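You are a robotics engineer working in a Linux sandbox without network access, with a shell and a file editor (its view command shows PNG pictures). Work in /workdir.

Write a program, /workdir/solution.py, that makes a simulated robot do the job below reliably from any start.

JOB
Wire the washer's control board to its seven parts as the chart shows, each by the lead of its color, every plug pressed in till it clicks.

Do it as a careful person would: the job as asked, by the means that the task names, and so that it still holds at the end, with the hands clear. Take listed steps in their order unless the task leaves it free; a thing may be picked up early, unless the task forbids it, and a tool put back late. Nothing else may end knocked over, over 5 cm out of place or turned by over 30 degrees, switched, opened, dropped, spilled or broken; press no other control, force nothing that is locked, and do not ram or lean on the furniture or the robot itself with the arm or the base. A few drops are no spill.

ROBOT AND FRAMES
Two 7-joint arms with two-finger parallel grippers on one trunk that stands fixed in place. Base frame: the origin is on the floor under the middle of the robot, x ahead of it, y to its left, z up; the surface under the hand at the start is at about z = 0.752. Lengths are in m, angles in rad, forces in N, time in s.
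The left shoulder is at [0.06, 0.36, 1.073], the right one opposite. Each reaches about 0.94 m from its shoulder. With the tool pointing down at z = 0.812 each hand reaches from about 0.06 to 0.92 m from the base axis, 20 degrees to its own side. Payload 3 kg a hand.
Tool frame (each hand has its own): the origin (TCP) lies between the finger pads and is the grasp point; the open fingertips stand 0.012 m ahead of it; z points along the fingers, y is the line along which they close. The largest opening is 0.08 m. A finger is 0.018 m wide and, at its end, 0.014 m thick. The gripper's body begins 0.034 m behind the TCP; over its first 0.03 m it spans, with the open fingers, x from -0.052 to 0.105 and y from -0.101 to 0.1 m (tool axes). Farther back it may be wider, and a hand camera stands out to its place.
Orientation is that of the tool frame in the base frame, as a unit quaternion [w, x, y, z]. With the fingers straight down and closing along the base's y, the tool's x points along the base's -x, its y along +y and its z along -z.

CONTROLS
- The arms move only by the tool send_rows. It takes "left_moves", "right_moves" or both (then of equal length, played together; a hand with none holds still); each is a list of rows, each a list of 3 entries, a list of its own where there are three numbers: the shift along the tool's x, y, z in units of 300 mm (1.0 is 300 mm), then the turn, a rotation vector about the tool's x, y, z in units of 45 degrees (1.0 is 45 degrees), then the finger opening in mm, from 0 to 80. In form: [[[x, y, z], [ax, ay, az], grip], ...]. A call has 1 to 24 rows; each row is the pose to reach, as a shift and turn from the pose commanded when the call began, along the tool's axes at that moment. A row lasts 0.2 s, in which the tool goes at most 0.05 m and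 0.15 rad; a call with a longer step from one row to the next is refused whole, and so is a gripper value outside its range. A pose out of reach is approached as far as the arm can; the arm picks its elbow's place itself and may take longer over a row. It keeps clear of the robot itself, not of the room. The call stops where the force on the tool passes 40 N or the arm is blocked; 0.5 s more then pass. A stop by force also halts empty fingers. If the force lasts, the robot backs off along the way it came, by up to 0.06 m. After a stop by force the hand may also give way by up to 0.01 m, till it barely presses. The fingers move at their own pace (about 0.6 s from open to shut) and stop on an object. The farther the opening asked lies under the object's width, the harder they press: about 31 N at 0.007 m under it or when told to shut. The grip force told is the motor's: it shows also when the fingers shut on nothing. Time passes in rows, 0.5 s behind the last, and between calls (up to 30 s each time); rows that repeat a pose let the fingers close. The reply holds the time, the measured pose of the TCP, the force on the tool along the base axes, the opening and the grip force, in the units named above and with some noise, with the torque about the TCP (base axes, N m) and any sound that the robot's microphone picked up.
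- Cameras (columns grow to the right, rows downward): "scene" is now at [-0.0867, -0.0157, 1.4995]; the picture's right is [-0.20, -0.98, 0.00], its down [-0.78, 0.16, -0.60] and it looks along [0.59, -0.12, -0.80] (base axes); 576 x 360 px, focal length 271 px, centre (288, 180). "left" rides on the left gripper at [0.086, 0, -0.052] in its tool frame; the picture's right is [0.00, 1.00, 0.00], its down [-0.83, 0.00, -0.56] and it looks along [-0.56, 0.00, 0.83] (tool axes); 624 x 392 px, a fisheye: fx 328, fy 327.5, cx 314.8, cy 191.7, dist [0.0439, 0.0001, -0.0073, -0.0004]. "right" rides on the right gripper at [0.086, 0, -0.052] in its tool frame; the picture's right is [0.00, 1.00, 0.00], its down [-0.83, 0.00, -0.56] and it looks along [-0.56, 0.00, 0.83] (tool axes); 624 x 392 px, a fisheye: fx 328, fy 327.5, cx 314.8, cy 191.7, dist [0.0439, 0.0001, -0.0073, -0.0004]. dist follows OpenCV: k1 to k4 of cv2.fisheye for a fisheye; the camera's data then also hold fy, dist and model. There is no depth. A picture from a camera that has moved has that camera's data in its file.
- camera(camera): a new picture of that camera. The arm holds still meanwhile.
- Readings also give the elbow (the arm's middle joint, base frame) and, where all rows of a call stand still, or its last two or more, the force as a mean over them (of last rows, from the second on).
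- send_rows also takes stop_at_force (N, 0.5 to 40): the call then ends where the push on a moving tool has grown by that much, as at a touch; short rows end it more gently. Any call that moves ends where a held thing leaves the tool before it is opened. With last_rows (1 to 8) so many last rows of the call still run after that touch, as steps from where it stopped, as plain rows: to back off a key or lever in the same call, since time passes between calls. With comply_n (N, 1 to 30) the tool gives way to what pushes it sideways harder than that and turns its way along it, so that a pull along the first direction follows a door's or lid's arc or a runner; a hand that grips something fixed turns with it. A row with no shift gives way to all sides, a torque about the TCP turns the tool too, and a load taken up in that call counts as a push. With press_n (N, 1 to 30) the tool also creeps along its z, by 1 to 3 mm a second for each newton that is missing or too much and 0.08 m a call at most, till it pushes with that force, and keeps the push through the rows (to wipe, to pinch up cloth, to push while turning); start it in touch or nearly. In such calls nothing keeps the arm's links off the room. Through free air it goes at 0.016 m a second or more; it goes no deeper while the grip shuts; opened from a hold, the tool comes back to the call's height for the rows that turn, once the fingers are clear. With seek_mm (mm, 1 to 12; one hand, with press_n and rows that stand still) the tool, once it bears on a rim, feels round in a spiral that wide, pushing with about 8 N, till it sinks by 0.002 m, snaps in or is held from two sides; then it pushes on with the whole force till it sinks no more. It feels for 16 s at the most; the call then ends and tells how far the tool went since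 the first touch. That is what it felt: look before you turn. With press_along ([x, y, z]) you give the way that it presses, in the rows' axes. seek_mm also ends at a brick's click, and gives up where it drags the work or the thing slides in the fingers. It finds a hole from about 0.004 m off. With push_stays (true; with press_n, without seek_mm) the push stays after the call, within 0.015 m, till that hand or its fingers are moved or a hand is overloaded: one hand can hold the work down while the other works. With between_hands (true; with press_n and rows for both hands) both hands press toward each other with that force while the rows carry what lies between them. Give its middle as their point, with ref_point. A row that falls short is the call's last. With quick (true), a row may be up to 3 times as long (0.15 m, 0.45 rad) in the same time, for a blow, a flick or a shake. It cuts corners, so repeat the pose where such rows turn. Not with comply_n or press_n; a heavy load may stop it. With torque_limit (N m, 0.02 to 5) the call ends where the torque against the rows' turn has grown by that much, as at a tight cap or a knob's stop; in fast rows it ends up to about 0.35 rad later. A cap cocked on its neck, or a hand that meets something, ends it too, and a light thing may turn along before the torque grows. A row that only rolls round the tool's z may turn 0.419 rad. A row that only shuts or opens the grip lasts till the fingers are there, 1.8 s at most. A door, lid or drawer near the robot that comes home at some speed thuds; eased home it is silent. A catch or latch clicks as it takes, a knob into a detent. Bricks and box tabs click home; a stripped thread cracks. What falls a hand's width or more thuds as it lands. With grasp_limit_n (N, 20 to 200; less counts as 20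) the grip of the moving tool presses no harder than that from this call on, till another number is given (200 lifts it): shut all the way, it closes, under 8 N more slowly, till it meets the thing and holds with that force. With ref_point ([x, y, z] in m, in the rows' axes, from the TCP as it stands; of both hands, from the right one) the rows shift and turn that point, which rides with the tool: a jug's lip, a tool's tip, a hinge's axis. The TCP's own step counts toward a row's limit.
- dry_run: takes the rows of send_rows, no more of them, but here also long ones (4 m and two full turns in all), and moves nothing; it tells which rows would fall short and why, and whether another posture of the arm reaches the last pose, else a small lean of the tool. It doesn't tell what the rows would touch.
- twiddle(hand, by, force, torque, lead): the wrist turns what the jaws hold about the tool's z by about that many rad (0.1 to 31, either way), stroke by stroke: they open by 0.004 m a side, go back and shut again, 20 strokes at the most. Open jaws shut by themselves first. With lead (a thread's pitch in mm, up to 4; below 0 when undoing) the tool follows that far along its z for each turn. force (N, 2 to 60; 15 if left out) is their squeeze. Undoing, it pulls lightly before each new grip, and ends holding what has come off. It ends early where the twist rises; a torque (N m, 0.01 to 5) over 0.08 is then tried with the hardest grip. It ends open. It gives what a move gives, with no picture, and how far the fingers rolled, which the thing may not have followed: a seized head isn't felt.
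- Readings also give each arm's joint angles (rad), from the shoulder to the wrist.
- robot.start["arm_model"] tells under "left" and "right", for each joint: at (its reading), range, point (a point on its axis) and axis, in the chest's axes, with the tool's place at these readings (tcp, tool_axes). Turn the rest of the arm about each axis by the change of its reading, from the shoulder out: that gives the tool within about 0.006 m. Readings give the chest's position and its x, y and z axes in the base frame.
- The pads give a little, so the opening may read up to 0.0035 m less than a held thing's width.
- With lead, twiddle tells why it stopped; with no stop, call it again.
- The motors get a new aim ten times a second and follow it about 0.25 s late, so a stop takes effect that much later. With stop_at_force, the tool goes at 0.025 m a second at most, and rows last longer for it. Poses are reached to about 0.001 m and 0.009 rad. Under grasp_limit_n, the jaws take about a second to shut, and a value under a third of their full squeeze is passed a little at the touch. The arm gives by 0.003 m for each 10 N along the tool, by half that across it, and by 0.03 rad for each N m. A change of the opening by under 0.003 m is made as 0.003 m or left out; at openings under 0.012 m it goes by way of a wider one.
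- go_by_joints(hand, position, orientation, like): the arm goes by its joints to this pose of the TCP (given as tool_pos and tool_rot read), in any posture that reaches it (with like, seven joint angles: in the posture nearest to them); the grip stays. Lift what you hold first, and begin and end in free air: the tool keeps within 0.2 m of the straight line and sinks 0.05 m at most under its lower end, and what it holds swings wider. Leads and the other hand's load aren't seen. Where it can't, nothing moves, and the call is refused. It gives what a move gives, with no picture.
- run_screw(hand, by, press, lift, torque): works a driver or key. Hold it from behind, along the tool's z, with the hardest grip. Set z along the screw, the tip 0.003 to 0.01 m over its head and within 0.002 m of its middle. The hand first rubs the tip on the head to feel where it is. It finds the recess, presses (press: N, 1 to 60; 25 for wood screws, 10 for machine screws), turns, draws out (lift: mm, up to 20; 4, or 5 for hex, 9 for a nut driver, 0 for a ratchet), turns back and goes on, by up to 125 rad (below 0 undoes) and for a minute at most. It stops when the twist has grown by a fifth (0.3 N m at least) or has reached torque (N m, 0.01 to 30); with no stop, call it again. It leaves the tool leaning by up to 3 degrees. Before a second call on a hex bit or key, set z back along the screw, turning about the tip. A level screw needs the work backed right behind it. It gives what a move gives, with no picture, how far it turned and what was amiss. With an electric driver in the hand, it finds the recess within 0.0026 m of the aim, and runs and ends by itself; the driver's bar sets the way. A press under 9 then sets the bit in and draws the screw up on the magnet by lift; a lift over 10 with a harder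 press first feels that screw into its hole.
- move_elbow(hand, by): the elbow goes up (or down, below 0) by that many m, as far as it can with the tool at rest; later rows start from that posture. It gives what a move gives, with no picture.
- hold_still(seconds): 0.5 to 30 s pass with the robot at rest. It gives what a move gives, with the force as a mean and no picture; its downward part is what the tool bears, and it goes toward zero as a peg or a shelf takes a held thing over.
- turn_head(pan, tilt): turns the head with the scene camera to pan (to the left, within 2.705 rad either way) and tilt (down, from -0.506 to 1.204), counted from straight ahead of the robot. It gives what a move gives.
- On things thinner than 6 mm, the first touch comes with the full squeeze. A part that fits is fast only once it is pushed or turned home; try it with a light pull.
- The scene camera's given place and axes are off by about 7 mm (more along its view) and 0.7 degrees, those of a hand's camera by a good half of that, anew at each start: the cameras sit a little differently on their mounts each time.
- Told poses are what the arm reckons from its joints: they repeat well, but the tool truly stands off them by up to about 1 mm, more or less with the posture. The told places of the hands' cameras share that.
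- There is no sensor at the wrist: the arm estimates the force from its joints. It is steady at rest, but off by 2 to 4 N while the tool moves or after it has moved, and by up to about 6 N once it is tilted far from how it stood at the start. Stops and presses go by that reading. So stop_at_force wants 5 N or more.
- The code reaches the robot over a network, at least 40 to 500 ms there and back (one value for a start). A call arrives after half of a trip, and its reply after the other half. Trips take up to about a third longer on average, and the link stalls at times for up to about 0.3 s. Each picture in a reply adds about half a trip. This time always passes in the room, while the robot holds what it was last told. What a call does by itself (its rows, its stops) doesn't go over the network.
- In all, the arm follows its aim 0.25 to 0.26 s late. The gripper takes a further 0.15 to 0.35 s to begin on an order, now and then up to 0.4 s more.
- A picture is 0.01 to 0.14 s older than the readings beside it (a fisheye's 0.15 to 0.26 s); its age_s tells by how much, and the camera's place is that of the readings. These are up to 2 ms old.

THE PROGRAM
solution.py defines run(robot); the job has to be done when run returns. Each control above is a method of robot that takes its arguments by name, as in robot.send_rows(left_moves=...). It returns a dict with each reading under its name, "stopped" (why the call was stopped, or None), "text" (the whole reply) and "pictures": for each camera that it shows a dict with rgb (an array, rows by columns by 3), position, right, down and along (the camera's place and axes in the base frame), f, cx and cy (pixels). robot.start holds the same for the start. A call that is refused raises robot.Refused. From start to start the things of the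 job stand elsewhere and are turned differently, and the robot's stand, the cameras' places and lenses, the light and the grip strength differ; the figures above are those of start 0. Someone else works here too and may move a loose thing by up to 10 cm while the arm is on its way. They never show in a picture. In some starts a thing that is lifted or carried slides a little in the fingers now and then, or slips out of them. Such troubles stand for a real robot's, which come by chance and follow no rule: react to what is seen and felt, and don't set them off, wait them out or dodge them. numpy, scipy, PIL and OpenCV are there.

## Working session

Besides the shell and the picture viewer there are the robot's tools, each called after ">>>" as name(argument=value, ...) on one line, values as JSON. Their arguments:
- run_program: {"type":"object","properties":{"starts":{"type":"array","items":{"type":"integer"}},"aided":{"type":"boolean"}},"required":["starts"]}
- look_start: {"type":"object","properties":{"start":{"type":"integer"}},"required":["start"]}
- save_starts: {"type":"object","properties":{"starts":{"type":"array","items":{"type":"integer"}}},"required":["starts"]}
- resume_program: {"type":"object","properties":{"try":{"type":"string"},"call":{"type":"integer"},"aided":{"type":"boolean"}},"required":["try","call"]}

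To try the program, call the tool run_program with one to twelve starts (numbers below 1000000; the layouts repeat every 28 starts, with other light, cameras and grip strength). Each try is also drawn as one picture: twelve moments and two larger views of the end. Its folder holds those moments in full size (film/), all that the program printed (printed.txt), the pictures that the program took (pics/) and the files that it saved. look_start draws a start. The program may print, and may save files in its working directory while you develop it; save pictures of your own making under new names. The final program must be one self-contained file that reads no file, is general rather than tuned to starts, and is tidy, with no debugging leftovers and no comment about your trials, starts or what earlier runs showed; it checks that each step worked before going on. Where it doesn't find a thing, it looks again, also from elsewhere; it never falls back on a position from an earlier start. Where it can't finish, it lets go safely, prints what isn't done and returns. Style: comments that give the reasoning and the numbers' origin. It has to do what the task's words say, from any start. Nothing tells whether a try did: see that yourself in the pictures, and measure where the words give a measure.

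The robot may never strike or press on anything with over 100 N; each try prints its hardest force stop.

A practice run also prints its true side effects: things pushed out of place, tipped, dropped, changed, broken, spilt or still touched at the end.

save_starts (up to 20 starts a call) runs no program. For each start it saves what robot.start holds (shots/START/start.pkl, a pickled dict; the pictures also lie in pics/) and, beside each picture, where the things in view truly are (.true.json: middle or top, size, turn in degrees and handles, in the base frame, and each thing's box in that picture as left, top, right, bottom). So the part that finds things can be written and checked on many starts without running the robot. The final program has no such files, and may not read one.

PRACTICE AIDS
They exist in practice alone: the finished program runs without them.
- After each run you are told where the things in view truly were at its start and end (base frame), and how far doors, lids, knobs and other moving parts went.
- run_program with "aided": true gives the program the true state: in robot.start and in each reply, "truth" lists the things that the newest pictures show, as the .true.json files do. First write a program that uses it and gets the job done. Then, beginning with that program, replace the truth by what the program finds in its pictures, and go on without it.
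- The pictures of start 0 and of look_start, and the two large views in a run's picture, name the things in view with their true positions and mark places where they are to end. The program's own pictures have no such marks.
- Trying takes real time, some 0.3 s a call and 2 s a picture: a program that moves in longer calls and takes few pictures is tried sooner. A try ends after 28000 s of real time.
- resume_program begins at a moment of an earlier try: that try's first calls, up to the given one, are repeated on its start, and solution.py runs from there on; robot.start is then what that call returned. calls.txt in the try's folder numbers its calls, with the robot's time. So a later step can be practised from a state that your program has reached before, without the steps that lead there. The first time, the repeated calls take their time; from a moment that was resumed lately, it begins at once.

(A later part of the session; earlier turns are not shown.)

```bash
cd /workdir && cat src/30_colour* src/35_chart* src/40_plug*
```

```text
# ---------------------------------------------------------------------------- colours

# Per colour: the hues (degrees) where it begins, is sure, is still sure and ends, and the
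# saturations where it begins and is sure. The bounds lie halfway to the neighbours; the wooden
# top has a hue of 37 and a saturation up to 0.45. "board" is the green of the control board.
HUES = {"red": (-26, -14, 7, 14, 0.35, 0.6), "orange": (10, 16, 27, 33, 0.45, 0.65),
        "yellow": (42, 49, 62, 72, 0.3, 0.52), "green": (75, 110, 133, 146, 0.22, 0.48),
        "blue": (195, 210, 235, 247, 0.2, 0.5), "purple": (246, 258, 285, 320, 0.2, 0.48),
        "board": (110, 130, 150, 170, 0.25, 0.45)}
COLOURS = ("red", "orange", "yellow", "green", "blue", "purple", "black")


def likeness(picture, colour, vivid=1.0):
    """An image that is 1 where the picture has this colour and 0 where it has not."""
    hue, saturation, value = np.moveaxis(cv2.cvtColor(picture.rgb, cv2.COLOR_RGB2HSV), -1, 0)
    light = value / np.percentile(value, 80)        # the exposure changes from picture to picture
    if colour == "black":
        return ramp(light / vivid, 0.5, 0.22) * ramp(saturation * light, 0.16, 0.09)
    begin, sure, last, end, pale, full = HUES[colour]
    hue = (hue - begin) % 360 + begin
    return (ramp(hue, begin, sure) * ramp(hue, end, last) * ramp(saturation * vivid, pale, full)
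            * ramp(light, 0.06, 0.14))


# ---------------------------------------------------------------------------- the chart

def read_chart(picture, panel):
    """Returns {colour: (board socket, part socket)} and the chart's frame, or None.

    The chart is a map of the panel: its green band is the board and its boxes are the parts,
    both in the panel's order. The band measures 0.382 by 0.066 m and its upper edge lies
    0.075 m over the table; the sheet leans back by 30 degrees and its lines are 0.13 m tall."""
    def on_sheet(places, left, up):
        """Points of the sheet, for each place (x, y, yaw) of the band's upper edge."""
        local = np.stack([up * np.sin(rad(30)), left, 0.075 + up * np.cos(rad(30))], -1)
        return local @ turn(places[:, 2:] * Z).transpose(0, 2, 1) + np.insert(places[:, None, :2], 2, TABLE_Z, -1)

    left, up = (g.ravel() for g in np.meshgrid(np.arange(-0.225, 0.226, 0.01), np.arange(-0.085, 0.026, 0.01)))
    sign = np.where((abs(left) < 0.191) & (up < 0) & (up > -0.066), 1.0, -1.0)
    green = cv2.blur(likeness(picture, "board"), (7, 7))
    place = search(lambda places, _: picture.at(on_sheet(places, left, up), green) @ sign,
                   [*panel.world([0.33, 0, 0])[:2], 0], [0.05, 0.07, 0.25], 25)

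    maps = [likeness(picture, colour, vivid=1.4) for colour in COLOURS]     # print is paler than plastic
    rows = []
    for pitch, heights in ((0.05, (0.008, 0.012, 0.016)), (0.056, (0.11, 0.115, 0.12, 0.125))):
        slot, up, across = np.meshgrid(pitch * (3 - np.arange(7)), heights, np.linspace(-0.018, 0.018, 37), indexing="ij")
        windows = on_sheet(place[None], (slot + across).ravel(), up.ravel()).reshape(slot.shape + (3,))
        score = np.array([picture.at(windows, m).max(2).mean(1) for m in maps])
        _, slots = linear_sum_assignment(-score)
        # Six clear lines settle the seventh, which a bright picture may bleach.
        if np.sort(score[np.arange(7), slots])[1] < 0.4:
            return None
        rows.append(slots)
    wiring = {colour: (int(rows[0][k]), 7 + int(rows[1][k])) for k, colour in enumerate(COLOURS)}
    return wiring, Panel(*place[:2], TABLE_Z, place[2])


# ---------------------------------------------------------------------------- plugs

class Pose:
    """A place and axes in space; or many of them, stacked along the first index."""

    def __init__(self, place, axes):
        self.place, self.axes = np.asarray(place, float), np.asarray(axes, float)

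    def __matmul__(self, inner):
        return Pose(self.place + (self.axes @ inner.place[..., None])[..., 0], self.axes @ inner.axes)

    def inverse(self):
        return Pose(-self.place @ self.axes, self.axes.T)

    def point(self, local):
        return self.place + np.asarray(local, float) @ self.axes.T

    def shifted(self, by):
        return Pose(self.place + by, self.axes)

    def first(self):
        return Pose(self.place[0], self.axes[0])


def plug_edges():
    """Points along the coloured edges of a plug, as arrays: the point, the normals of the two
    faces that meet there, the radius of the rounding and the length that the point stands for."""
    rows, rounding = [], 0.0008
    half, middle = np.array([BODY, BODY, BODY_LENGTH]) / 2 - rounding, -Z * BODY_LENGTH / 2
    for a, b, along in ((X, Y, Z), (Y, Z, X), (Z, X, Y)):
        for n, m in ((a, b), (a, -b), (-a, b), (-a, -b)):
            rows += [(middle + (n + m + along * t) * half, n, m, rounding, along @ half / 2) for t in (-0.8, -0.3, 0.3, 0.8)]
    for n, m in ((X, Y), (X, -Y), (-X, Y), (-X, -Y)):       # the boot, and the cable's straight start
        rows += [(-Z * (BODY_LENGTH + back), n, m, radius, 0.004)
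                 for back, radius in ((0.002, 0.003), (0.006, 0.0025), (0.011, 0.0017))]
    return [np.array(column) for column in zip(*rows)]


EDGES = plug_edges()


def outline_score(views, plugs, width):
    """For each of many plug poses: how well its outline has the colour inside and not outside,
    from 0 to 1. views are pairs of a picture and its likeness; width is the tolerance in m."""
    points, n, m, radius, length = EDGES
    total = 0.0
    for picture, like in views:
        sight = ((picture.place - plugs.place)[:, None] @ plugs.axes) - points
        k, e = np.nonzero(((sight * n).sum(-1) > 0) != ((sight * m).sum(-1) > 0))      # on the outline
        distance = np.linalg.norm(sight[k, e], axis=-1)
        out = np.cross(np.cross(n, m)[e], sight[k, e]) / distance[:, None]
        weight = np.linalg.norm(out, axis=-1) * length[e]
        out = unit(out * np.sign((out * (n + m)[e]).sum(-1, keepdims=True)))
        # Under 1.5 pixels the lens's blur decides, not the tolerance.
        step = np.maximum(width, 1.5 * distance / picture.focal[0])
        offsets = radius[e, None] + np.array([-1, -0.4, 0.4, 1]) * step[:, None]
        offsets = np.where(radius[e, None] > 0.001, np.maximum(offsets, 0), offsets)   # stay within the thin boot
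        local = points[e, None] + offsets[..., None] * out[:, None]
        contrast = picture.at(plugs.place[k, None] + local @ plugs.axes[k].transpose(0, 2, 1), like) @ [0.5, 0.5, -0.5, -0.5]
        total = total + np.bincount(k, weight * contrast) / np.bincount(k, weight)
    return total / len(views)


def fit_plug(views, poses, start, spread, trust=0.0):
    """The best of the poses(parameters) near start, as (pose, score, parameters). With trust,
    parameters one spread from the start have to score that much better."""
    def score(values, done):
        penalty = trust * np.square((values - start) / spread).sum(-1)
        return outline_score(views, poses(values), 0.005 * 0.16 ** done) - penalty

    best = search(score, start, spread, 14, 150)[None]
    return poses(best).first(), outline_score(views, poses(best), 0.003)[0], best[0]


def lying(values):
    """Plugs flat on the table, by the body's middle (x, y) and the nose's heading."""
    axes = turn(values[:, 2:3] * Z) @ np.stack([Z, -Y, X], 1)
    return Pose(np.insert(values[:, :2], 2, TABLE_Z + BODY / 2, 1) + axes[..., 2] * BODY_LENGTH / 2, axes)


def hanging(values):
    """Plugs nose down, by the front face's middle, the roll and the lean about x and y."""
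    return Pose(values[:, :3], turn(np.insert(values[:, 4:], 2, 0, 1)) @ turn(values[:, 3:4] * Z) @ attitude(0, 0))


def gripped(values):
    """Plugs between the pads, in the tool frame: x and z of the front face, and the slant."""
    return Pose(np.insert(values[:, :2], 1, 0, 1), turn(values[:, 2:] * Y))


def lying_plugs(picture, colour, xs, ys):
    """The plugs of this colour that lie within the grid xs, ys (1 mm apart), best first."""
    like, grid = likeness(picture, colour), level_grid(xs, ys, TABLE_Z + 0.01)
    seen = picture.at(grid, like) * picture.shows(grid)
    # A body fills a 13 mm square, which no cable does, and leaves most of a 41 mm square free.
    blobs = cv2.blur(seen, (13, 13)) - np.maximum(cv2.blur(seen, (41, 41)) - 0.3, 0) * 2
    found = []
    for _ in range(6):
        i, j = np.unravel_index(blobs.argmax(), blobs.shape)
        if blobs[i, j] < 0.55:
            break
        near = np.s_[max(i - 14, 0):i + 15, max(j - 14, 0):j + 15]
        x, y, _ = np.average(grid[near].reshape(-1, 3), 0, np.maximum(blobs[near] - 0.5, 0).ravel())
        blobs[near] = 0
        headings = np.array([[x, y, a] for a in rad(np.arange(0, 360, 10))])
        start = headings[outline_score([(picture, like)], lying(headings), 0.004).argmax()]
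        fits = [fit_plug([(picture, like)], lying, start + [0, 0, flip], [0.002, 0.002, 0.15]) for flip in (0, np.pi)]
        _, score, values = max(fits, key=lambda fit: fit[1])
        if score > 0.45 and all(np.linalg.norm(values[:2] - other[:2]) > 0.012 for _, other in found):
            found.append((score, values))
    return [values for _, values in sorted(found, key=lambda plug: -plug[0])]


def tangles(picture, colour, ends, others):
    """How badly lifting each of a lead's lying plugs would drag the other leads along.

    0: nothing lies on this lead. 1: from this end, the cable passes over another before it dives
    under one, so lifting undoes half of their clasp. 2: it dives first, and would wind the other
    round itself. A cable that dives shows as two pieces in the picture."""
    step, corner = 0.0005, np.mean([end[:2] for end in ends], 0) - 0.2
    grid = level_grid(corner[0] + step * np.arange(800), corner[1] + step * np.arange(800), TABLE_Z + 0.003)

    def pieces(of):
        mask = (picture.at(grid, likeness(picture, of, vivid=1.2)) > 0.4) & picture.shows(grid)
        _, labels, stats, _ = cv2.connectedComponentsWithStats(np.uint8(mask))
        return labels * (stats[labels, cv2.CC_STAT_AREA] > 200)     # under 14 mm of cable is noise

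    labels = pieces(colour)
    own = [labels[i - 8:i + 8, j - 8:j + 8].max()
           for i, j in (np.clip((end[:2] - corner) / step, 8, 792).astype(int) for end in ends)]
    if len(own) == 2 and own[0] == own[1] > 0:
        return [0, 0]
    theirs = [pieces(other) for other in others]
    beside = [cv2.dilate(np.uint8(labels == piece), np.ones((7, 7))) > 0 for piece in own]
    return [1 if any(len(set(other[near]) - {0}) > 1 for other in theirs) else 2 for near in beside]
```

```bash
cd /workdir && cat src/50_rig* src/60_job*
```

```text
# ---------------------------------------------------------------------------- the robot

CAMERA_PLACE, CAMERA_AXIS = np.array([0.086, 0, -0.052]), np.array([-0.56, 0, 0.83])     # tool frame
POSTURE = [0.0, -0.5, 0.0, 2.5, 0.0, 1.15, 0.0]      # joint angles of a parked arm, the elbow up


class Trouble(Exception):
    """A step did not work out. The caller looks at what the hands hold and goes on from there."""


def between(hand, start, end, shares):
    """Poses on the way from start to end. Lean and roll go evenly, the roll counted from the
    middle of the last joint's range, so that the hand turns the way round that it can."""
    middle, ends = attitude(-SIDE[hand] * 45, 0), []
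    for pose in (start, end):
        along = middle.T @ pose.axes[:, 2]
        lean = unit(np.cross(Z, along)) * np.arccos(np.clip(along[2], -1, 1))
        ends.append(np.r_[pose.place, lean, turn_vector(turn(-lean) @ middle.T @ pose.axes)[2]])
    values = ends[0] + np.outer(shares, ends[1] - ends[0])
    return [Pose(v[:3], middle @ turn(v[3:6]) @ turn(v[6] * Z)) for v in values]


def apart(a, b):
    return np.linalg.norm(a.place - b.place), np.linalg.norm(turn_vector(a.axes @ b.axes.T))


def row_to(start, pose, grip):
    step = start.inverse() @ pose
    return [(step.place / 0.3).tolist(), (turn_vector(step.axes) / rad(45)).tolist(), float(grip)]


class Rig:
    """The robot, with its newest readings and its cameras' corrections."""

    def __init__(self, robot):
        self.robot, self.reading = robot, robot.start
        self.grip = {hand: min(80.0, 1000 * self.width(hand)) for hand in HANDS}
        self.mount = {hand: np.zeros(6) for hand in HANDS}
        self.white = {hand: np.ones(3) for hand in HANDS}

    def call(self, control, **arguments):
        try:
            self.reading = getattr(self.robot, control)(**arguments)
        except self.robot.Refused as refusal:
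            raise Trouble(f"{control} was refused: {refusal}")
        return self.reading

    def pose(self, hand):
        turned = Rotation.from_quat(np.roll(self.reading[hand + "_tool_rot"], -1))
        return Pose(self.reading[hand + "_tool_pos"], turned.as_matrix())

    def width(self, hand):
        return self.reading[hand + "_grip_width"]

    def look(self, hand):
        return Picture(self.robot.camera(camera=hand)["pictures"][hand], self.mount[hand], self.white[hand])

    def play(self, paths, step=0.045, **options):
        """Moves the hands together through their lists of poses; returns why it stopped, or None."""
        rows = {hand: [] for hand in paths}
        for leg in range(len(next(iter(paths.values())))):
            ends = {hand: (path[leg - 1] if leg else self.pose(hand), path[leg]) for hand, path in paths.items()}
            eighths = [between(hand, *ends[hand], np.linspace(0, 1, 9)) for hand in paths]
            far, swing = 8 * np.max([apart(*pair) for way in eighths for pair in zip(way, way[1:])], 0)
            count = int(max(far / step, swing / 0.14)) + 1      # a row may turn by 0.15 rad
            for hand in paths:
                rows[hand] += between(hand, *ends[hand], np.arange(1, count + 1) / count)
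        for hand in paths:
            rows[hand].append(rows[hand][-1])       # lets the arm settle before a picture
        # 20 rows turn by less than half a turn, so each call's rotation vectors are unambiguous.
        for first in range(0, len(rows[hand]), 20):
            moves = {hand + "_moves": [row_to(self.pose(hand), pose, self.grip[hand]) for pose in poses[first:first + 20]]
                     for hand, poses in rows.items()}
            if self.call("send_rows", **moves, **options)["stopped"]:
                return self.reading["stopped"]
            for hand, poses in rows.items():
                far, swing = apart(self.pose(hand), poses[first:first + 20][-1])
                # The arm cuts a corner by up to a third of a row.
                if far > 0.003 + step / 3 or swing > 0.1:
                    return f"the {hand} hand fell short by {far:.3f} m and {swing:.2f} rad"
        return None

    def move(self, step=0.045, **paths):
        stopped = self.play(paths, step)
        if stopped:
            raise Trouble(stopped)

    def set_grip(self, hand, opening):
        self.grip[hand] = opening
        self.call("send_rows", **{hand + "_moves": [[[0, 0, 0], [0, 0, 0], opening]] * 2})

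    def reaches(self, hand, path):
        now = self.pose(hand)
        rows = [row_to(now, pose, self.grip[hand])
                for leg in zip([now] + path, path) for pose in between(hand, *leg, [1 / 3, 2 / 3, 1])]
        try:
            return "fall short" not in self.robot.dry_run(**{hand + "_moves": rows})["text"]
        except self.robot.Refused:
            return False

    def view(self, hand, target, distance, yaw, pitch):
        """Points the hand's camera at target from that distance, and takes a picture."""
        axes = attitude(yaw, pitch)
        # A view that falls short serves as well, since the picture tells its camera's place.
        self.play({hand: [Pose(target - axes @ (CAMERA_PLACE + distance * CAMERA_AXIS), axes)]})
        return self.look(hand)

    def park(self, *hands):
        """Up and out to the hand's own side, where it is in nobody's way."""
        homes = {hand: Pose([0.42, SIDE[hand] * 0.48, 1.12], attitude(0, 0)) for hand in hands}
        for hand in hands:
            now = self.pose(hand)
            if now.place[2] < 1.02:
                # A stretched arm cannot rise straight up, so it draws in by a tenth of the way.
                self.play({hand: [Pose(np.r_[0.9 * now.place[:2] + 0.1 * homes[hand].place[:2], 1.04], now.axes)]})
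        self.play({hand: [homes[hand]] for hand in hands})
        for hand in hands:
            # Rows let the elbow wander; from the usual posture all the work's poses are in reach.
            if np.abs(np.array(self.reading[hand + "_joint angles"]) - POSTURE).max() > 0.6:
                self.call("go_by_joints", hand=hand, position=homes[hand].place.tolist(), like=POSTURE,
                          orientation=np.roll(Rotation.from_matrix(homes[hand].axes).as_quat(), 1).tolist())


# ---------------------------------------------------------------------------- the job

def in_hand(slant, under=0.0):
    """The parameters of gripped() for a plug at that slant, its axis that far under the TCP. With
    the front face 16 mm beyond the TCP, the fingertips stay 4 mm off the socket."""
    x, _, z = turn(rad(slant) * Y) @ [-under, 0, 0.016]
    return np.array([x, z, rad(slant)])


def hand_for(plug, held):
    """The tool's pose in which a plug that is held like this has that pose."""
    return plug @ gripped(held[None]).first().inverse()


def spun(pose, vector):
    """The pose, turned in its place about its own axes."""
    return Pose(pose.place, pose.axes @ turn(vector))


# Points on the outside of a hand, tool frame: its body, the box on its back, the camera, the
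# fingertips and the wrist.
HAND_POINTS = np.array([[x, y, z] for x in (-0.03, 0.03) for y in (-0.1, -0.05, 0, 0.05, 0.1) for z in (-0.034, -0.1)]
                       + [[-0.055, 0, -0.06], [0.105, -0.02, -0.034], [0.105, 0.02, -0.034], [0.105, 0, -0.075]]
                       + [[0, -0.03, 0.012], [0, 0.03, 0.012]]
                       + [[x, y, z] for x in (-0.055, 0.055) for y in (-0.055, 0.055) for z in (-0.15, -0.25)])


class Job:
    def __init__(self, robot):
        self.rig = Rig(robot)
        self.panel = self.chart = self.wiring = None
        self.seated = set()         # the sockets whose plugs have clicked
        self.held = {}              # per hand, oldest grip first: as for gripped(), or None if just anyhow
        self.straight = set()       # the hands whose plugs are ready to go in
        self.tries = Counter()      # how often a colour was picked, or a socket was tried
        self.random = np.random.default_rng(0)

    def shut_on_body(self, hand):
        """Shuts the fingers, and tells whether they read a body's 16 mm less the pads' give."""
        self.rig.set_grip(hand, 0)
        return 0.0135 < self.rig.width(hand) < 0.0175

    def release(self, hand, opening):
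        self.rig.set_grip(hand, opening)
        self.held.pop(hand, None)
        self.straight.discard(hand)

    # ------------------------------------------------------------------------ the survey

    def rough_panel(self):
        """The head's camera is too coarse to be sure of the holes; it only tells where to look first."""
        guess, _ = find_panel(Picture(self.rig.robot.camera(camera="scene")["pictures"]["scene"]))
        for x, y in [guess.world([0.06, 0.05, 0])[:2]] + [(x, y) for x in (0.5, 0.7) for y in (0, 0.2, -0.2)]:
            panel, holes = find_panel(self.rig.view("left", np.array([x, y, TABLE_Z + 0.045]), 0.36, 0, -20))
            if holes > 11:                  # chance patterns reach 10 holes
                return panel
        raise Trouble("the panel was not found")

    def survey(self):
        """Measures the panel and the hand cameras' mounts, and reads the chart."""
        rig = self.rig
        rig.park(*HANDS)
        rough, views = self.rough_panel(), {}
        for hand in HANDS:
            # Views that differ in distance, yaw and pitch tell the mount's error from the panel's place.
            views[hand] = [rig.view(hand, rough.world([u, SIDE[hand] * v, 0.045]), distance, rough.yaw + SIDE[hand] * yaw, pitch)
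                           for u, v, distance, yaw, pitch in
                           ((0.06, 0.14, 0.34, 0, -20), (0.04, 0.05, 0.26, 80, -45), (0.06, -0.08, 0.3, 0, -20),
                            (0.06, 0.05, 0.26, -70, -15), (0.02, 0.0, 0.18, 0, 0), (0.14, 0.1, 0.2, 0, 0))]
            rig.park(hand)
        fit = calibrate(views, rough)
        if fit is None:
            raise Trouble("the sockets could not be measured")
        self.panel, rig.mount = fit
        rig.white = {hand: white_of(views[hand][2], self.panel) for hand in HANDS}
        for distance, pitch in ((0.36, 25), (0.42, 10)):
            for hand in HANDS:
                picture = rig.view(hand, self.panel.world([0.3, 0, 0.15]), distance, self.panel.yaw - SIDE[hand] * 10, pitch)
                rig.park(hand)
                found = read_chart(picture, self.panel)
                if found:
                    self.wiring, self.chart = found
                    return
        raise Trouble("the chart could not be read")

    def clears_chart(self, pose):
        """The sheet is 0.4 m wide and 0.28 m high and leans back by 30 degrees; 12 mm are kept from it."""
        x, y, height = self.chart.local(pose.point(HAND_POINTS)).T
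        return not ((x > 0.58 * height - 0.055) & (x < 0.25) & (abs(y) < 0.215) & (height < 0.29)).any()

    def has_room(self, pose):
        """Whether a hand in this pose keeps off the table, the chart and the panel with its plugs."""
        u, v, height = self.panel.local(pose.point(HAND_POINTS)).T
        at_panel = (u > -0.025) & (u < 0.22) & (abs(v) < np.where(u < 0.1, 0.16, 0.215)) & (height < 0.1)
        return self.clears_chart(pose) and not (at_panel | (height < -0.004)).any()
```

```bash
cd /workdir && cat src/62_table* src/64_hands*
```

```text
    # ------------------------------------------------------------------------ off the table

    def on_bare_table(self, point):
        u, v, _ = self.panel.local(point)
        x, y, _ = self.chart.local(point)
        return u > -0.15 and not (-0.04 < u < 0.23 and abs(v) < 0.22) and not (-0.04 < x < 0.4 and abs(y) < 0.2)

    def look_down(self, hand, target, distance):
        """From as steeply above as the arm reaches: 0.55 m from the shoulder it must begin to lean."""
        far = np.linalg.norm(target[:2] - [0.06, SIDE[hand] * 0.36])
        return self.rig.view(hand, target, distance, self.panel.yaw, np.clip(-25 + 150 * (far - 0.55), -25, 15))

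    def lying_near(self, hand, u, v):
        """The plugs of the open leads that lie round (u, v), as (cost, colour, parameters), the
        best first. Cheap are those that drag nothing along and have room for the fingers."""
        target, span = self.panel.world([u, v, 0]), np.arange(-0.34, 0.34, 0.001)
        picture = self.look_down(hand, target, 0.42)
        found = {}
        for colour in self.open_leads():
            ends = [values for values in lying_plugs(picture, colour, target[0] + span, target[1] + span)
                    if self.on_bare_table(np.r_[values[:2], TABLE_Z])][:2]
            if ends:
                found[colour] = np.array(ends)
        outline = np.array([[0, y, z] for y in (-0.008, 0.008) for z in np.linspace(-BODY_LENGTH, NOSE_LENGTH, 6)])
        taken = np.concatenate([lying(end[None]).first().point(outline) for ends in found.values() for end in ends] + [np.ones((1, 3))])
        choices = []
        for colour, ends in found.items():
            tangled = [0] * len(ends)
            if len(found) > 1:          # a lead lies in a U whose middle is 85 mm behind its plugs
                plugs = lying(ends)
                picture = self.look_down(hand, (plugs.place - 0.085 * plugs.axes[..., 2]).mean(0), 0.24)
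                tangled = tangles(picture, colour, ends, set(found) - {colour})
            for values, tangle in zip(ends, tangled):
                # The open fingers take up 27 mm to each side and, at a slant, 19 mm along the body.
                _, y, z = lying(values[None]).first().inverse().point(taken).T
                crowding = ramp(np.minimum(0.029 - abs(y), 0.021 - abs(z + 0.016))[abs(y) > 0.009].max(), 0, 0.006)
                choices.append((tangle + 1.5 * crowding + 2 * self.tries[colour] * self.random.random(), colour, values))
        return sorted(choices, key=lambda choice: choice[0])

    def plan_grasp(self, hand, choices):
        """The best plug with a way to take it: (colour, parameters, the tool's pose in the plug's
        frame, held as for gripped()), or None. The slanted grip is the one that can be straightened;
        any other costs a change of hands. A lean about the plug's axis gains reach."""
        ways = [(0.1 * (lean != 0), lean, 45, 0) for lean in (0, 12, -12)]
        ways += [(0.7 + abs(slant - 90) / 200 + abs(lean) / 100, lean, slant, flip)
                 for lean in (0, 14, -14) for slant in (90, 65, 112) for flip in (0, np.pi)]
        plans = [(cost + way[0], colour, values, way[1:]) for cost, colour, values in choices for way in ways]
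        for _, colour, values, (lean, slant, flip) in sorted(plans, key=lambda plan: plan[0]):
            held = in_hand(slant, 0.0075 + abs(lean) / 5000)        # keeps the lower fingertip off the table
            hold = spun(hand_for(Pose(np.zeros(3), turn(rad(lean) * Z)), held), flip * Z)
            grasp = lying(values[None]).first() @ hold
            if self.has_room(grasp) and self.rig.reaches(hand, [grasp.shifted(Z * 0.15), grasp]):
                return colour, values, hold, held if slant == 45 else None
        return None

    def take(self, hand, colour, values, hold):
        """Grips a lying plug after a close look at it."""
        rig = self.rig
        grasp = lying(values[None]).first() @ hold
        rig.grip[hand] = 44
        rig.move(**{hand: [grasp.shifted(Z * 0.15), grasp.shifted(Z * 0.055)]})
        picture = rig.look(hand)
        plug, score, _ = fit_plug([(picture, likeness(picture, colour))], lying, values, np.array([0.003, 0.003, 0.1]))
        if score < 0.45:
            raise Trouble("the plug is no longer where it was")
        grasp = plug @ hold
        rig.grip[hand] = 26
        rig.move(**{hand: [grasp.shifted(Z * 0.04), grasp.shifted(Z * 0.022)]})
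        rig.play({hand: [grasp]}, 0.005, stop_at_force=8)
        if apart(rig.pose(hand), grasp)[0] > 0.005:
            rig.set_grip(hand, 56)          # a finger that stands on a neighbour drags it aside
            raise Trouble("something lies in the fingers' way")
        if not self.shut_on_body(hand):
            rig.set_grip(hand, 40)
            raise Trouble("the fingers did not close on the plug alone")

    def pick(self, hand, colour, values, hold, held):
        """Takes a lying plug and lifts its lead clear of the others."""
        rig = self.rig
        self.tries[colour] += 1
        self.take(hand, colour, values, hold)
        self.held[hand] = held
        # A cable that lay across this one ends up on the shoulder of the hanging plug, on the side
        # where its nose was. So the plug is lifted just off the table where the U's bend was, and
        # carried on that way, out from under it; but never toward the table's near edge.
        start = rig.pose(hand).place
        out = unit(np.array([max(-np.cos(values[2]), 0), -np.sin(values[2]), 0]))
        upright = attitude(SIDE[hand] * 60, -40)

        def over(by, height):
            place = start + by * out
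            far = place[:2] - [0.06, SIDE[hand] * 0.36]
            place[:2] -= unit(far) * max(np.linalg.norm(far) - 0.68, 0)     # the reach at this height
            return Pose(np.r_[place[:2], TABLE_Z + height], upright)

        rig.move(0.025, **{hand: [Pose(over(0.05, 0.14).place, rig.pose(hand).axes), over(0.09, 0.25), over(0.09, 0.355)]})
        rig.look(hand)
        rig.move(0.02, **{hand: [over(0.2, 0.36)]})
        rig.look(hand)
        rig.move(0.03, **{hand: [over(0.12, 0.46)]})
        rig.look(hand)

    # ------------------------------------------------------------------------ between the hands

    def high_place(self, hand):
        """Where this hand's plug is worked on while the other end hangs free. Both arms reach
        every pose that is needed within these bounds."""
        x, y, _ = self.panel.origin
        return np.array([np.clip(x + 0.03, 0.48, 0.58), np.clip(y + SIDE[hand] * 0.24, -0.27, 0.27), 1.26])

    def straighten(self, hand, colour, tip):
        """Takes the plug anew from behind, while the other hand holds its nose at tip."""
        rig, vise, side = self.rig, OTHER[hand], SIDE[hand]
        # The vise's fingertips stay 4 mm off the body, twice what the pictures may be off.
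        plug = Pose(tip + side * (NOSE_LENGTH + 0.002) * Y, attitude(side * 90, -90))
        level = Pose(tip, attitude(-side * 90, -90))
        upright, back = spun(level, -side * rad(90) * Z), -side * Y
        rig.grip[vise] = 34
        rig.move(0.035, **{hand: [hand_for(plug, self.held[hand])], vise: [upright.shifted(0.2 * back)]})
        try:
            rig.move(**{vise: [upright.shifted(0.045 * back)]})
            tool, pictures = rig.pose(hand), [rig.look(camera) for camera in HANDS]
            _, _, self.held[hand] = fit_plug([(p, likeness(p, colour)) for p in pictures], lambda values: tool @ gripped(values),
                                             self.held[hand], np.array([0.004, 0.004, 0.2]), trust=0.01)
            rig.move(0.015, **{hand: [hand_for(plug, self.held[hand])], vise: [upright.shifted(0.02 * back)]})
            rig.move(0.015, **{vise: [upright]})
            rig.set_grip(vise, 0)
            if not 0.006 < rig.width(vise) < 0.0145:
                raise Trouble("the nose was missed")
            rig.set_grip(hand, 32)
            # The width tells how the nose is rolled; its wide side has to end up along the tool's x.
            jaws = upright if rig.width(vise) > 0.009 else level
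            rig.move(**{hand: [hand_for(plug, in_hand(0))], vise: [jaws]})
            self.held[hand] = in_hand(0)
            if self.shut_on_body(hand):
                self.straight.add(hand)
        finally:
            rig.set_grip(hand, 0)
            rig.set_grip(vise, 34)
            rig.move(**{vise: [rig.pose(vise).shifted(0.02 * back), upright.shifted(0.045 * back), upright.shifted(0.16 * back)]})

    def catch(self, hand, colour):
        """Takes the plug that hangs from the other hand. Their backs face each other, so the cable
        will run between them in a plain arch, without a twist."""
        rig, other, side = self.rig, OTHER[hand], SIDE[hand]
        top = self.high_place(other)
        guess = top + [0, side * 0.02, -0.29]
        rig.grip[hand] = 70
        # Down first, then round: the other way the cable would wind round a finger.
        closing = rig.pose(other).axes[:, 1]
        yaw = np.degrees(np.arctan2(-closing[0], closing[1]))
        wait = Pose(guess + [-0.03, side * 0.26, 0.1], attitude(-side * 50, 40))
        rig.move(0.035, **{other: [Pose(top, attitude(yaw, 0)), Pose(top, attitude(side * 90, 0))], hand: [wait, wait]})
        pictures = [rig.view(hand, guess, 0.2, -side * yaw, 45) for yaw in (50, 90)]
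        views = [(p, likeness(p, colour)) for p in pictures]
        span = np.arange(-0.08, 0.081, 0.003)
        places = guess + np.stack(np.meshgrid(span, span, span), -1).reshape(-1, 3)
        blobs = np.min([p.at(places, cv2.blur(like, (21, 27)) - 0.7 * cv2.blur(like, (61, 61))) for p, like in views], 0)
        start = np.r_[places[blobs.argmax()] - Z * BODY_LENGTH / 2, 0, 0, 0]
        spread = np.array([0.003, 0.003, 0.003, 0.3, 0.1, 0.1])
        _, score, values = max((fit_plug(views, hanging, start + [0, 0, 0, roll, 0, 0], spread) for roll in (0, rad(45))),
                               key=lambda fit: fit[1])
        if score < 0.4:
            raise Trouble("no plug hangs there")
        held = in_hand(52)          # any steeper, and the box on the hand's back would push the cable

        def grasp_of(values):
            """The body is square, so of four ways to take it the handiest is chosen."""
            roll = (values[3] + side * rad(70) + rad(45)) % rad(90) - rad(45) - side * rad(70)
            grasp = hand_for(hanging(np.r_[values[:3], roll, values[4:]][None]).first(), held)
            return grasp.shifted(-0.05 * unit(grasp.axes[:, 2] * [1, 1, 0])), grasp

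        rig.move(**{hand: [grasp_of(values)[0]]})
        picture = rig.look(hand)
        views.append((picture, likeness(picture, colour)))
        before, grasp = grasp_of(fit_plug(views, hanging, values, spread / 2)[2])
        rig.grip[hand] = 44
        rig.move(0.02, **{hand: [before, grasp]})
        if not self.shut_on_body(hand):
            rig.set_grip(hand, 44)
            rig.move(**{hand: [before]})
            raise Trouble("the hanging plug was missed")
        self.held[hand] = held

    def let_hang(self, hand):
        """Lowers this hand's plug till it nearly hangs from the other hand, and lets it go."""
        rig, other, side = self.rig, OTHER[hand], SIDE[hand]
        top, mine, theirs = self.high_place(other), attitude(-side * 90, 0), attitude(side * 90, 25)
        x, y, _ = (rig.pose(hand).place + rig.pose(other).place) / 2
        rig.move(0.03, **{hand: [Pose([x, y + side * 0.09, 1.1], mine), Pose(top + [0, side * 0.14, -0.2], mine)],
                          other: [Pose([x, y - side * 0.09, 1.1], theirs), Pose(top, theirs)]})
        self.release(hand, 50)
        rig.move(**{hand: [rig.pose(hand).shifted([0, side * 0.14, 0.04])]})
```

```bash
cd /workdir && cat src/66_plugging* src/68_order* dev/debug.py dev/e7.py dev/mk.sh
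```

```text
    # ------------------------------------------------------------------------ plugging in

    def socket_of(self, hand, colour):
        """The part goes to the arm on its side, since the other may not reach it."""
        board, part = self.wiring[colour]
        return part if SIDE[hand] * (self.panel.sockets[part, 1] + 1e-6) > 0 else board

    def home(self, hand, socket):
        """The tool's pose with a straight plug seated. The cable leaves at the hand's back and keeps
        that bend, so the back is turned to the other row: then no cable falls over a socket."""
        poses = [hand_for(Pose(self.panel.sockets[socket], attitude(self.panel.yaw + yaw, 0)), in_hand(0)) for yaw in (0, 180)]
        return poses[socket >= 7 and self.clears_chart(poses[1])]

    def bring(self, hand, socket):
        """Carries a straight plug to over its socket."""
        rig, other, side = self.rig, OTHER[hand], SIDE[hand]
        home, now = self.home(hand, socket), rig.pose(hand)
        over = home.shifted(Z * 0.06)
        if apart(now, over)[0] < 0.06:
            return
        if other in self.held:
            # The other hand follows 0.18 m aside: the cable is 0.28 m long, and the hands need 0.13 m.
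            wait = Pose(self.panel.world([0.075, SOCKETS[socket, 1] - side * 0.18, 0.18]), attitude(side * 90, 25))
            beside = Pose([now.place[0], now.place[1] - side * 0.18, 1.02], wait.axes)
            rig.move(0.035, **{hand: [Pose(np.r_[now.place[:2], 1.1], now.axes), Pose(np.r_[home.place[:2], 0.99], home.axes), over],
                               other: [beside, wait.shifted(Z * 0.08), wait]})
        else:
            rig.park(other)
            # Down first, then round, with the cable hanging clear of the fingers.
            place = now.place + [0, -side * 0.03, -0.03]
            rig.move(0.035, **{hand: [Pose(place, attitude(side * 90, 0)), Pose(place, home.axes), over.shifted(Z * 0.05), over]})

    def insert(self, hand, colour):
        rig, socket = self.rig, self.socket_of(hand, colour)
        home = self.home(hand, socket)
        self.bring(hand, socket)
        rig.look(hand)
        self.tries[socket] += 1
        rig.move(0.02, **{hand: [home.shifted(Z * (NOSE_LENGTH + 0.005))]})
        rig.play({hand: [home]}, 0.003, stop_at_force=6)
        still = {hand + "_moves": [[[0, 0, 0], [0, 0, 0], 0]] * 8}
        # Push fits take up to 25 N.
        clicked = "snap" in str(rig.call("send_rows", **still, press_n=27, seek_mm=4).get("heard"))
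        if not clicked and rig.pose(hand).place[2] - home.place[2] < 0.004:
            clicked = "snap" in str(rig.call("send_rows", **still, press_n=30).get("heard"))
        if not clicked:
            rig.look(hand)
            rig.play({hand: [rig.pose(hand).shifted(Z * 0.03)]}, 0.01)
            if self.tries[socket] % 3 == 0:
                self.straight.discard(hand)
            raise Trouble("the plug did not click")
        self.seated.add(socket)
        self.release(hand, 26)
        rig.move(0.02, **{hand: [home.shifted(Z * 0.14)]})

    def unplug(self, hand, colour):
        """Draws a lead out again whose other end got loose: hanging, that end can be caught."""
        rig, socket = self.rig, self.socket_of(hand, colour)
        grasp = self.home(hand, socket)
        rig.park(*HANDS)
        rig.grip[hand] = 28
        rig.move(**{hand: [grasp.shifted(Z * 0.2), grasp.shifted(Z * 0.05)]})
        rig.play({hand: [grasp]}, 0.005, stop_at_force=10)
        if apart(rig.pose(hand), grasp)[0] > 0.004 or not self.shut_on_body(hand):
            rig.set_grip(hand, 28)
            raise Trouble("the seated plug was missed")
        self.held[hand] = in_hand(0)
        self.seated.discard(socket)
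        rig.move(0.004, **{hand: [grasp.shifted(Z * 0.025)]})
        rig.move(0.02, **{hand: [grasp.shifted(Z * 0.38)]})

    # ------------------------------------------------------------------------ the order of work

    def advance(self, colour):
        """Does the next step on this lead, whatever became of the last; False when there is none."""
        rig = self.rig
        for hand in list(self.held):
            if rig.width(hand) < 0.006:         # the fingers have shut: the plug slipped out
                self.release(hand, 40)
        holders = list(self.held)
        seated = [hand for hand in HANDS if self.socket_of(hand, colour) in self.seated]
        if not holders:
            if len(seated) != 1:
                return False
            self.unplug(seated[0], colour)
            return True
        hand, side = holders[0], SIDE[holders[0]]
        if hand in self.straight and (seated or len(holders) == 2):
            self.insert(hand, colour)
        elif len(holders) == 2:
            self.let_hang(hand)
        elif seated:
            # 0.22 m over the seated plug, the cable is still slack and the hands clear the panel.
            _, v, height = SOCKETS[self.socket_of(seated[0], colour)]
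            tip = self.panel.world([0.075, v - side * 0.03, height + 0.22])
            if rig.pose(hand).axes[1, 2] * side > -0.4:         # not yet facing the other hand
                rig.move(**{OTHER[hand]: [Pose(tip + [-0.02, -side * 0.25, 0.04], attitude(0, 0))]})
                rig.move(0.035, **{hand: [Pose(tip + [0, side * 0.06, -0.02], attitude(0, 0))]})
            self.straighten(hand, colour, tip)
        elif hand in self.straight or self.held[hand] is None:
            self.catch(OTHER[hand], colour)
        else:
            self.straighten(hand, colour, self.high_place(hand))
        return True

    def wire(self, colour):
        for _ in range(14):
            try:
                if not self.advance(colour):
                    break
            except Trouble:
                pass
        else:
            raise Trouble("gave up")
        self.rig.park(*HANDS)

    def open_leads(self):
        return [colour for colour in COLOURS if not self.seated >= set(self.wiring[colour])]

    def wire_all(self):
        for hand in HANDS * 2:
            for _ in range(12):
                if not self.open_leads():
                    return
                try:
                    plan = self.plan_grasp(hand, self.lying_near(hand, 0.08, SIDE[hand] * 0.33))
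                    if not plan:
                        break
                    self.pick(hand, *plan)
                except Trouble:
                    pass
                if self.held:
                    self.wire(plan[0])
                else:
                    self.rig.park(hand)
            self.rig.park(hand)

# ---- debug hooks (development builds only)
import time as _time, pickle as _pickle
_log=open('log.txt','w'); _T=[0.0]; _N=[0]; _fits=[]; _K={'left':0,'right':0}
np.set_printoptions(precision=4,suppress=True,linewidth=200)
def note(*a): print(f'{_T[0]:6.1f} #{_N[0]}',*a,file=_log,flush=True)
_call=Rig.call
def _c(self,control,**k):
    r=_call(self,control,**k); _T[0]=r['time']; _N[0]+=1
    f={h:np.round(r[h+'_wrist_force']) for h in HANDS}
    low=min(r[h+'_elbow'][2] for h in HANDS)
    if low<0.9: note('   ELBOW',r['left_elbow'],r['right_elbow'])
    if r['stopped'] or r.get('heard') or control!='send_rows' or 'press_n' in k or max(np.linalg.norm(v) for v in f.values())>12:
        note('  ',control,[x[0] for x in k if x[-5:]=='moves'],'stopped:',str(r['stopped']).split('; the commanded')[0].replace('the force on the tool changed by as much as was asked','TOUCH').replace('it sank and bears again, or is held from two sides','SANK'),'heard:',r.get('heard'),f['left'],f['right'],[l for l in r['text'].split('\n') if not l.startswith(('left_','right_','chest','head','time','heard','stopped','left joint','right joint'))])
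    return r
Rig.call=_c
_look=Rig.look; _reach=Rig.reaches
_pics=[]
def _l(self,hand):
    import sys
    p=_look(self,hand); _N[0]+=1; _K[hand]+=1; p.name=f'{hand}{_K[hand]}'; p.cal=(self.mount[hand],self.white[hand])
    f=sys._getframe(1)
    while f.f_code.co_name in('view','look_down','<listcomp>'): f=f.f_back
    _pics.append((p.name,f.f_code.co_name,_C[0],_N[0],p.cal,{h:(self.pose(h).place,self.pose(h).axes) for h in HANDS})); _pickle.dump(_pics,open('pics.pkl','wb'))
    return p
def _r(self,hand,path): _N[0]+=1; return _reach(self,hand,path)
Rig.look=_l; Rig.reaches=_r
_sg=Rig.set_grip
def _s(self,hand,o):
    _sg(self,hand,o)
    if o==0: note('   shut',hand,round(self.width(hand)*1000,1))
Rig.set_grip=_s
_fit=fit_plug
def fit_plug(views,poses,start,spread,*a,**k):
    P,sc,v=_fit(views,poses,start,spread,*a,**k)
    import sys; who=sys._getframe(1).f_code.co_name
    if who=='<genexpr>': who=sys._getframe(2).f_code.co_name
    if who not in('lying_plugs','<listcomp>'):
        note('   fit',who,[getattr(w[0],'name','') for w in views],round(sc,2),'start',np.round(start,4),'->',np.round(v,4))
        _fits.append(dict(who=who,views=[(w[0].name,w[0].cal) for w in views],place=P.place,axes=P.axes,score=sc,values=v,start=start,colour=_C[0]))
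        _pickle.dump(_fits,open('fits.pkl','wb'))
    return P,sc,v
_C=[None]
def _wrap(name):
    f=getattr(Job,name)
    def g(self,*a,**k):
        note(name,*[x for x in a if isinstance(x,(str,int,np.ndarray))])
        for x in a:
            if isinstance(x,str) and x in COLOURS: _C[0]=x
        try: return f(self,*a,**k)
        except Trouble as t: note(' TROUBLE in',name,':',t); raise
    setattr(Job,name,g)
for _n in ('survey','take','pick','let_hang','lay_down','shed','straighten','catch','insert','unplug','wire','inspect','let_go'):
    if hasattr(Job,_n): _wrap(_n)
_cal=calibrate
def calibrate(*a):
    r=_cal(*a); note('calibrate',r and r[0].values); return r
_play=Rig.play
def _p(self,paths,*a,**k):
    r=_play(self,paths,*a,**k)
    if r:
        for h in paths: note('   play',h,'miss',np.round((self.pose(h).place-paths[h][-1].place)*1000,1),np.round(turn_vector(self.pose(h).axes@paths[h][-1].axes.T),3),*([] if 'as was asked' in r else [self.reading[h+'_wrist_force'],self.reading[h+'_joint angles'],r[:60]]))
    return r
Rig.play=_p
_la=Job.lying_near
def _la2(self,*a):
    r=_la(self,*a); note('lying',a[:3],[(round(float(c),2),n,np.round(v,3).tolist()) for c,n,v in r]); return r
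Job.lying_near=_la2

_pg=Job.plan_grasp
def _pg2(self,*a):
    n=_N[0]; r=_pg(self,*a); note('plan',r and (r[0],r[1],r[3]),'dry runs',_N[0]-n); return r
Job.plan_grasp=_pg2
_fp=find_panel
def find_panel(p):
    r=_fp(p); note('holes',round(float(r[1]),1)); return r
_sv=Job.survey
def _sv2(self):
    _sv(self); _pickle.dump(dict(panel=self.panel.values,chart=self.chart.values,wiring=self.wiring,mount=self.rig.mount,white=self.rig.white),open('survey.pkl','wb'))
Job.survey=_sv2
def run(robot):
    job=Job(robot); job.survey()
    try:
        job.wire_all()
        job.rig.view('left',job.panel.world([.07,0.03,.05]),.3,0,-20); job.rig.park('left')
    except Trouble as t:
        print('Trouble',t)
    for c in ('scene','left','right'): robot.camera(camera=c)
    print('open',job.open_leads())
#!/bin/bash
# mk.sh [extra files]: concatenates src/* (and the extra dev files) into solution.py
cd /workdir; cat src/*.py "$@" > solution.py; python3 -m py_compile solution.py && rm -rf __pycache__ && wc -l solution.py
```

```bash
cd /workdir && ls runs | tail -30; ls; ls start0/pics; cat dev/pics.py dev/runs.py dev/reach.py dev/mont.py; nproc
```

```text
012_start0
012_start4
013_start0
013_start4
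014_start0
014_start1
014_start2
014_start3
014_start4
014_start5
014_start6
014_start7
015_start1
015_start12
015_start13
015_start15
015_start2
015_start21
015_start22
015_start3
015_start5
015_start6
015_start8
015_start9
016_start0
016_start1
016_start12
016_start13
016_start2
016_start21
dev
pics
runs
shots
solution.py
src
start0
v
000_left.json
000_left.png
000_right.json
000_right.png
000_scene.json
000_scene.png
# pics.py run cols scale name... ; name like right53 or right53:x0,y0,x1,y1 (after flipping)
import sys,glob,cv2,numpy as np
run,cols,sc=sys.argv[1],int(sys.argv[2]),float(sys.argv[3])
files={h:sorted(glob.glob(f'/workdir/runs/{run}/pics/*_{h}.png')) for h in ('left','right','scene')}
ims=[];box=None
for a in sys.argv[4:]:
    if ',' in a: box=[int(x) for x in a.split(',')]; continue
    if a=='all': box=None; continue
    h=a.rstrip('-0123456789'); im=cv2.imread(files[h][int(a[len(h):])])
    if h!='scene': im=im[::-1,::-1].copy()
    if box: im=im[box[1]:box[3],box[0]:box[2]]
    im=cv2.resize(im,None,fx=sc,fy=sc,interpolation=cv2.INTER_CUBIC if sc>=1 else cv2.INTER_AREA)
    cv2.putText(im,a,(3,12),0,0.45,(255,0,255),1); ims.append(im)
H=max(i.shape[0] for i in ims);W=max(i.shape[1] for i in ims)
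ims=[cv2.copyMakeBorder(i,0,H-i.shape[0],0,W-i.shape[1],0) for i in ims]
while len(ims)%cols: ims.append(np.zeros_like(ims[0]))
cv2.imwrite('/workdir/v/a.png',np.vstack([np.hstack(ims[i:i+cols]) for i in range(0,len(ims),cols)]))
exec(open('/workdir/dev/off.py').read())
def getrun(run):
    D=f'/workdir/runs/{run}/'; S=pickle.load(open(D+'survey.pkl','rb')); L=pickle.load(open(D+'pics.pkl','rb'))
    files={h:sorted(glob.glob(D+f'pics/*_{h}.png')) for h in HANDS}
    out=[]
    for name,who,colour,n,cal,poses in L:
        h=name.rstrip('0123456789')
        out.append(dict(name=name,hand=h,who=who,colour=colour,n=n,poses={k:Pose(*v) for k,v in poses.items()},pic=lambda h=h,name=name,cal=cal:Picture(raw(files[h][int(name[len(h):])]),*cal)))
    return Panel(*S['panel']),S,out
def patch(p,point,size=200,px=200,label=''):
    uv=p.project(np.asarray(point,float)); im=cv2.getRectSubPix(p.data['rgb'][:,:,::-1].copy(),(px,px),tuple(uv.tolist()))[::-1,::-1]
    im=cv2.resize(im,(size,size),interpolation=cv2.INTER_AREA if size<px else cv2.INTER_CUBIC); cv2.putText(im,label,(2,11),0,.4,(255,0,255)); return im
exec(open('dev/off.py').read())
ns={}; exec(open('dev/base.py').read(),ns)
st=pickle.load(open('shots/0/start.pkl','rb')); K={h:ns['Kin'](st,h) for h in HANDS}
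Q0=np.array([0,-0.4,0,2.5,0,1,0.])
def chain(h,poses,q=None):
    "follow a Cartesian path from the home posture; margin (or -err) at each waypoint"
    k=K[h]; q=Q0.copy() if q is None else q; out=[]
    for p,R in poses:
        p0,R0=k.fk(q)[:2]; w=turn_vector(R@R0.T); n=int(max(np.linalg.norm(p-p0)/.08,np.linalg.norm(w)/.25))+1
        for t in np.arange(1,n+1)/n: q,e,m=k.ik(p0+(p-p0)*t,turn(w*t)@R0,q,6 if t<1 else 30,0.3)
        out.append(round(m,2) if e<.002 else -round(e,3))
    return out,q
import sys,cv2,numpy as np
# mont.py out cols scale files...
out,cols,sc=sys.argv[1],int(sys.argv[2]),float(sys.argv[3])
ims=[]
for f in sys.argv[4:]:
    im=cv2.imread(f)
    if 'left' in f or 'right' in f: im=im[::-1,::-1].copy()
    im=cv2.resize(im,None,fx=sc,fy=sc,interpolation=cv2.INTER_CUBIC if sc>=1 else cv2.INTER_AREA)
    cv2.putText(im,f.split('/')[-1][:-4],(3,12),0,0.45,(255,0,255),1); ims.append(im)
H=max(i.shape[0] for i in ims);W=max(i.shape[1] for i in ims)
ims=[cv2.copyMakeBorder(i,0,H-i.shape[0],0,W-i.shape[1],0) for i in ims]
while len(ims)%cols: ims.append(np.zeros_like(ims[0]))
cv2.imwrite(out,np.vstack([np.hstack(ims[i:i+cols]) for i in range(0,len(ims),cols)]))
2
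```

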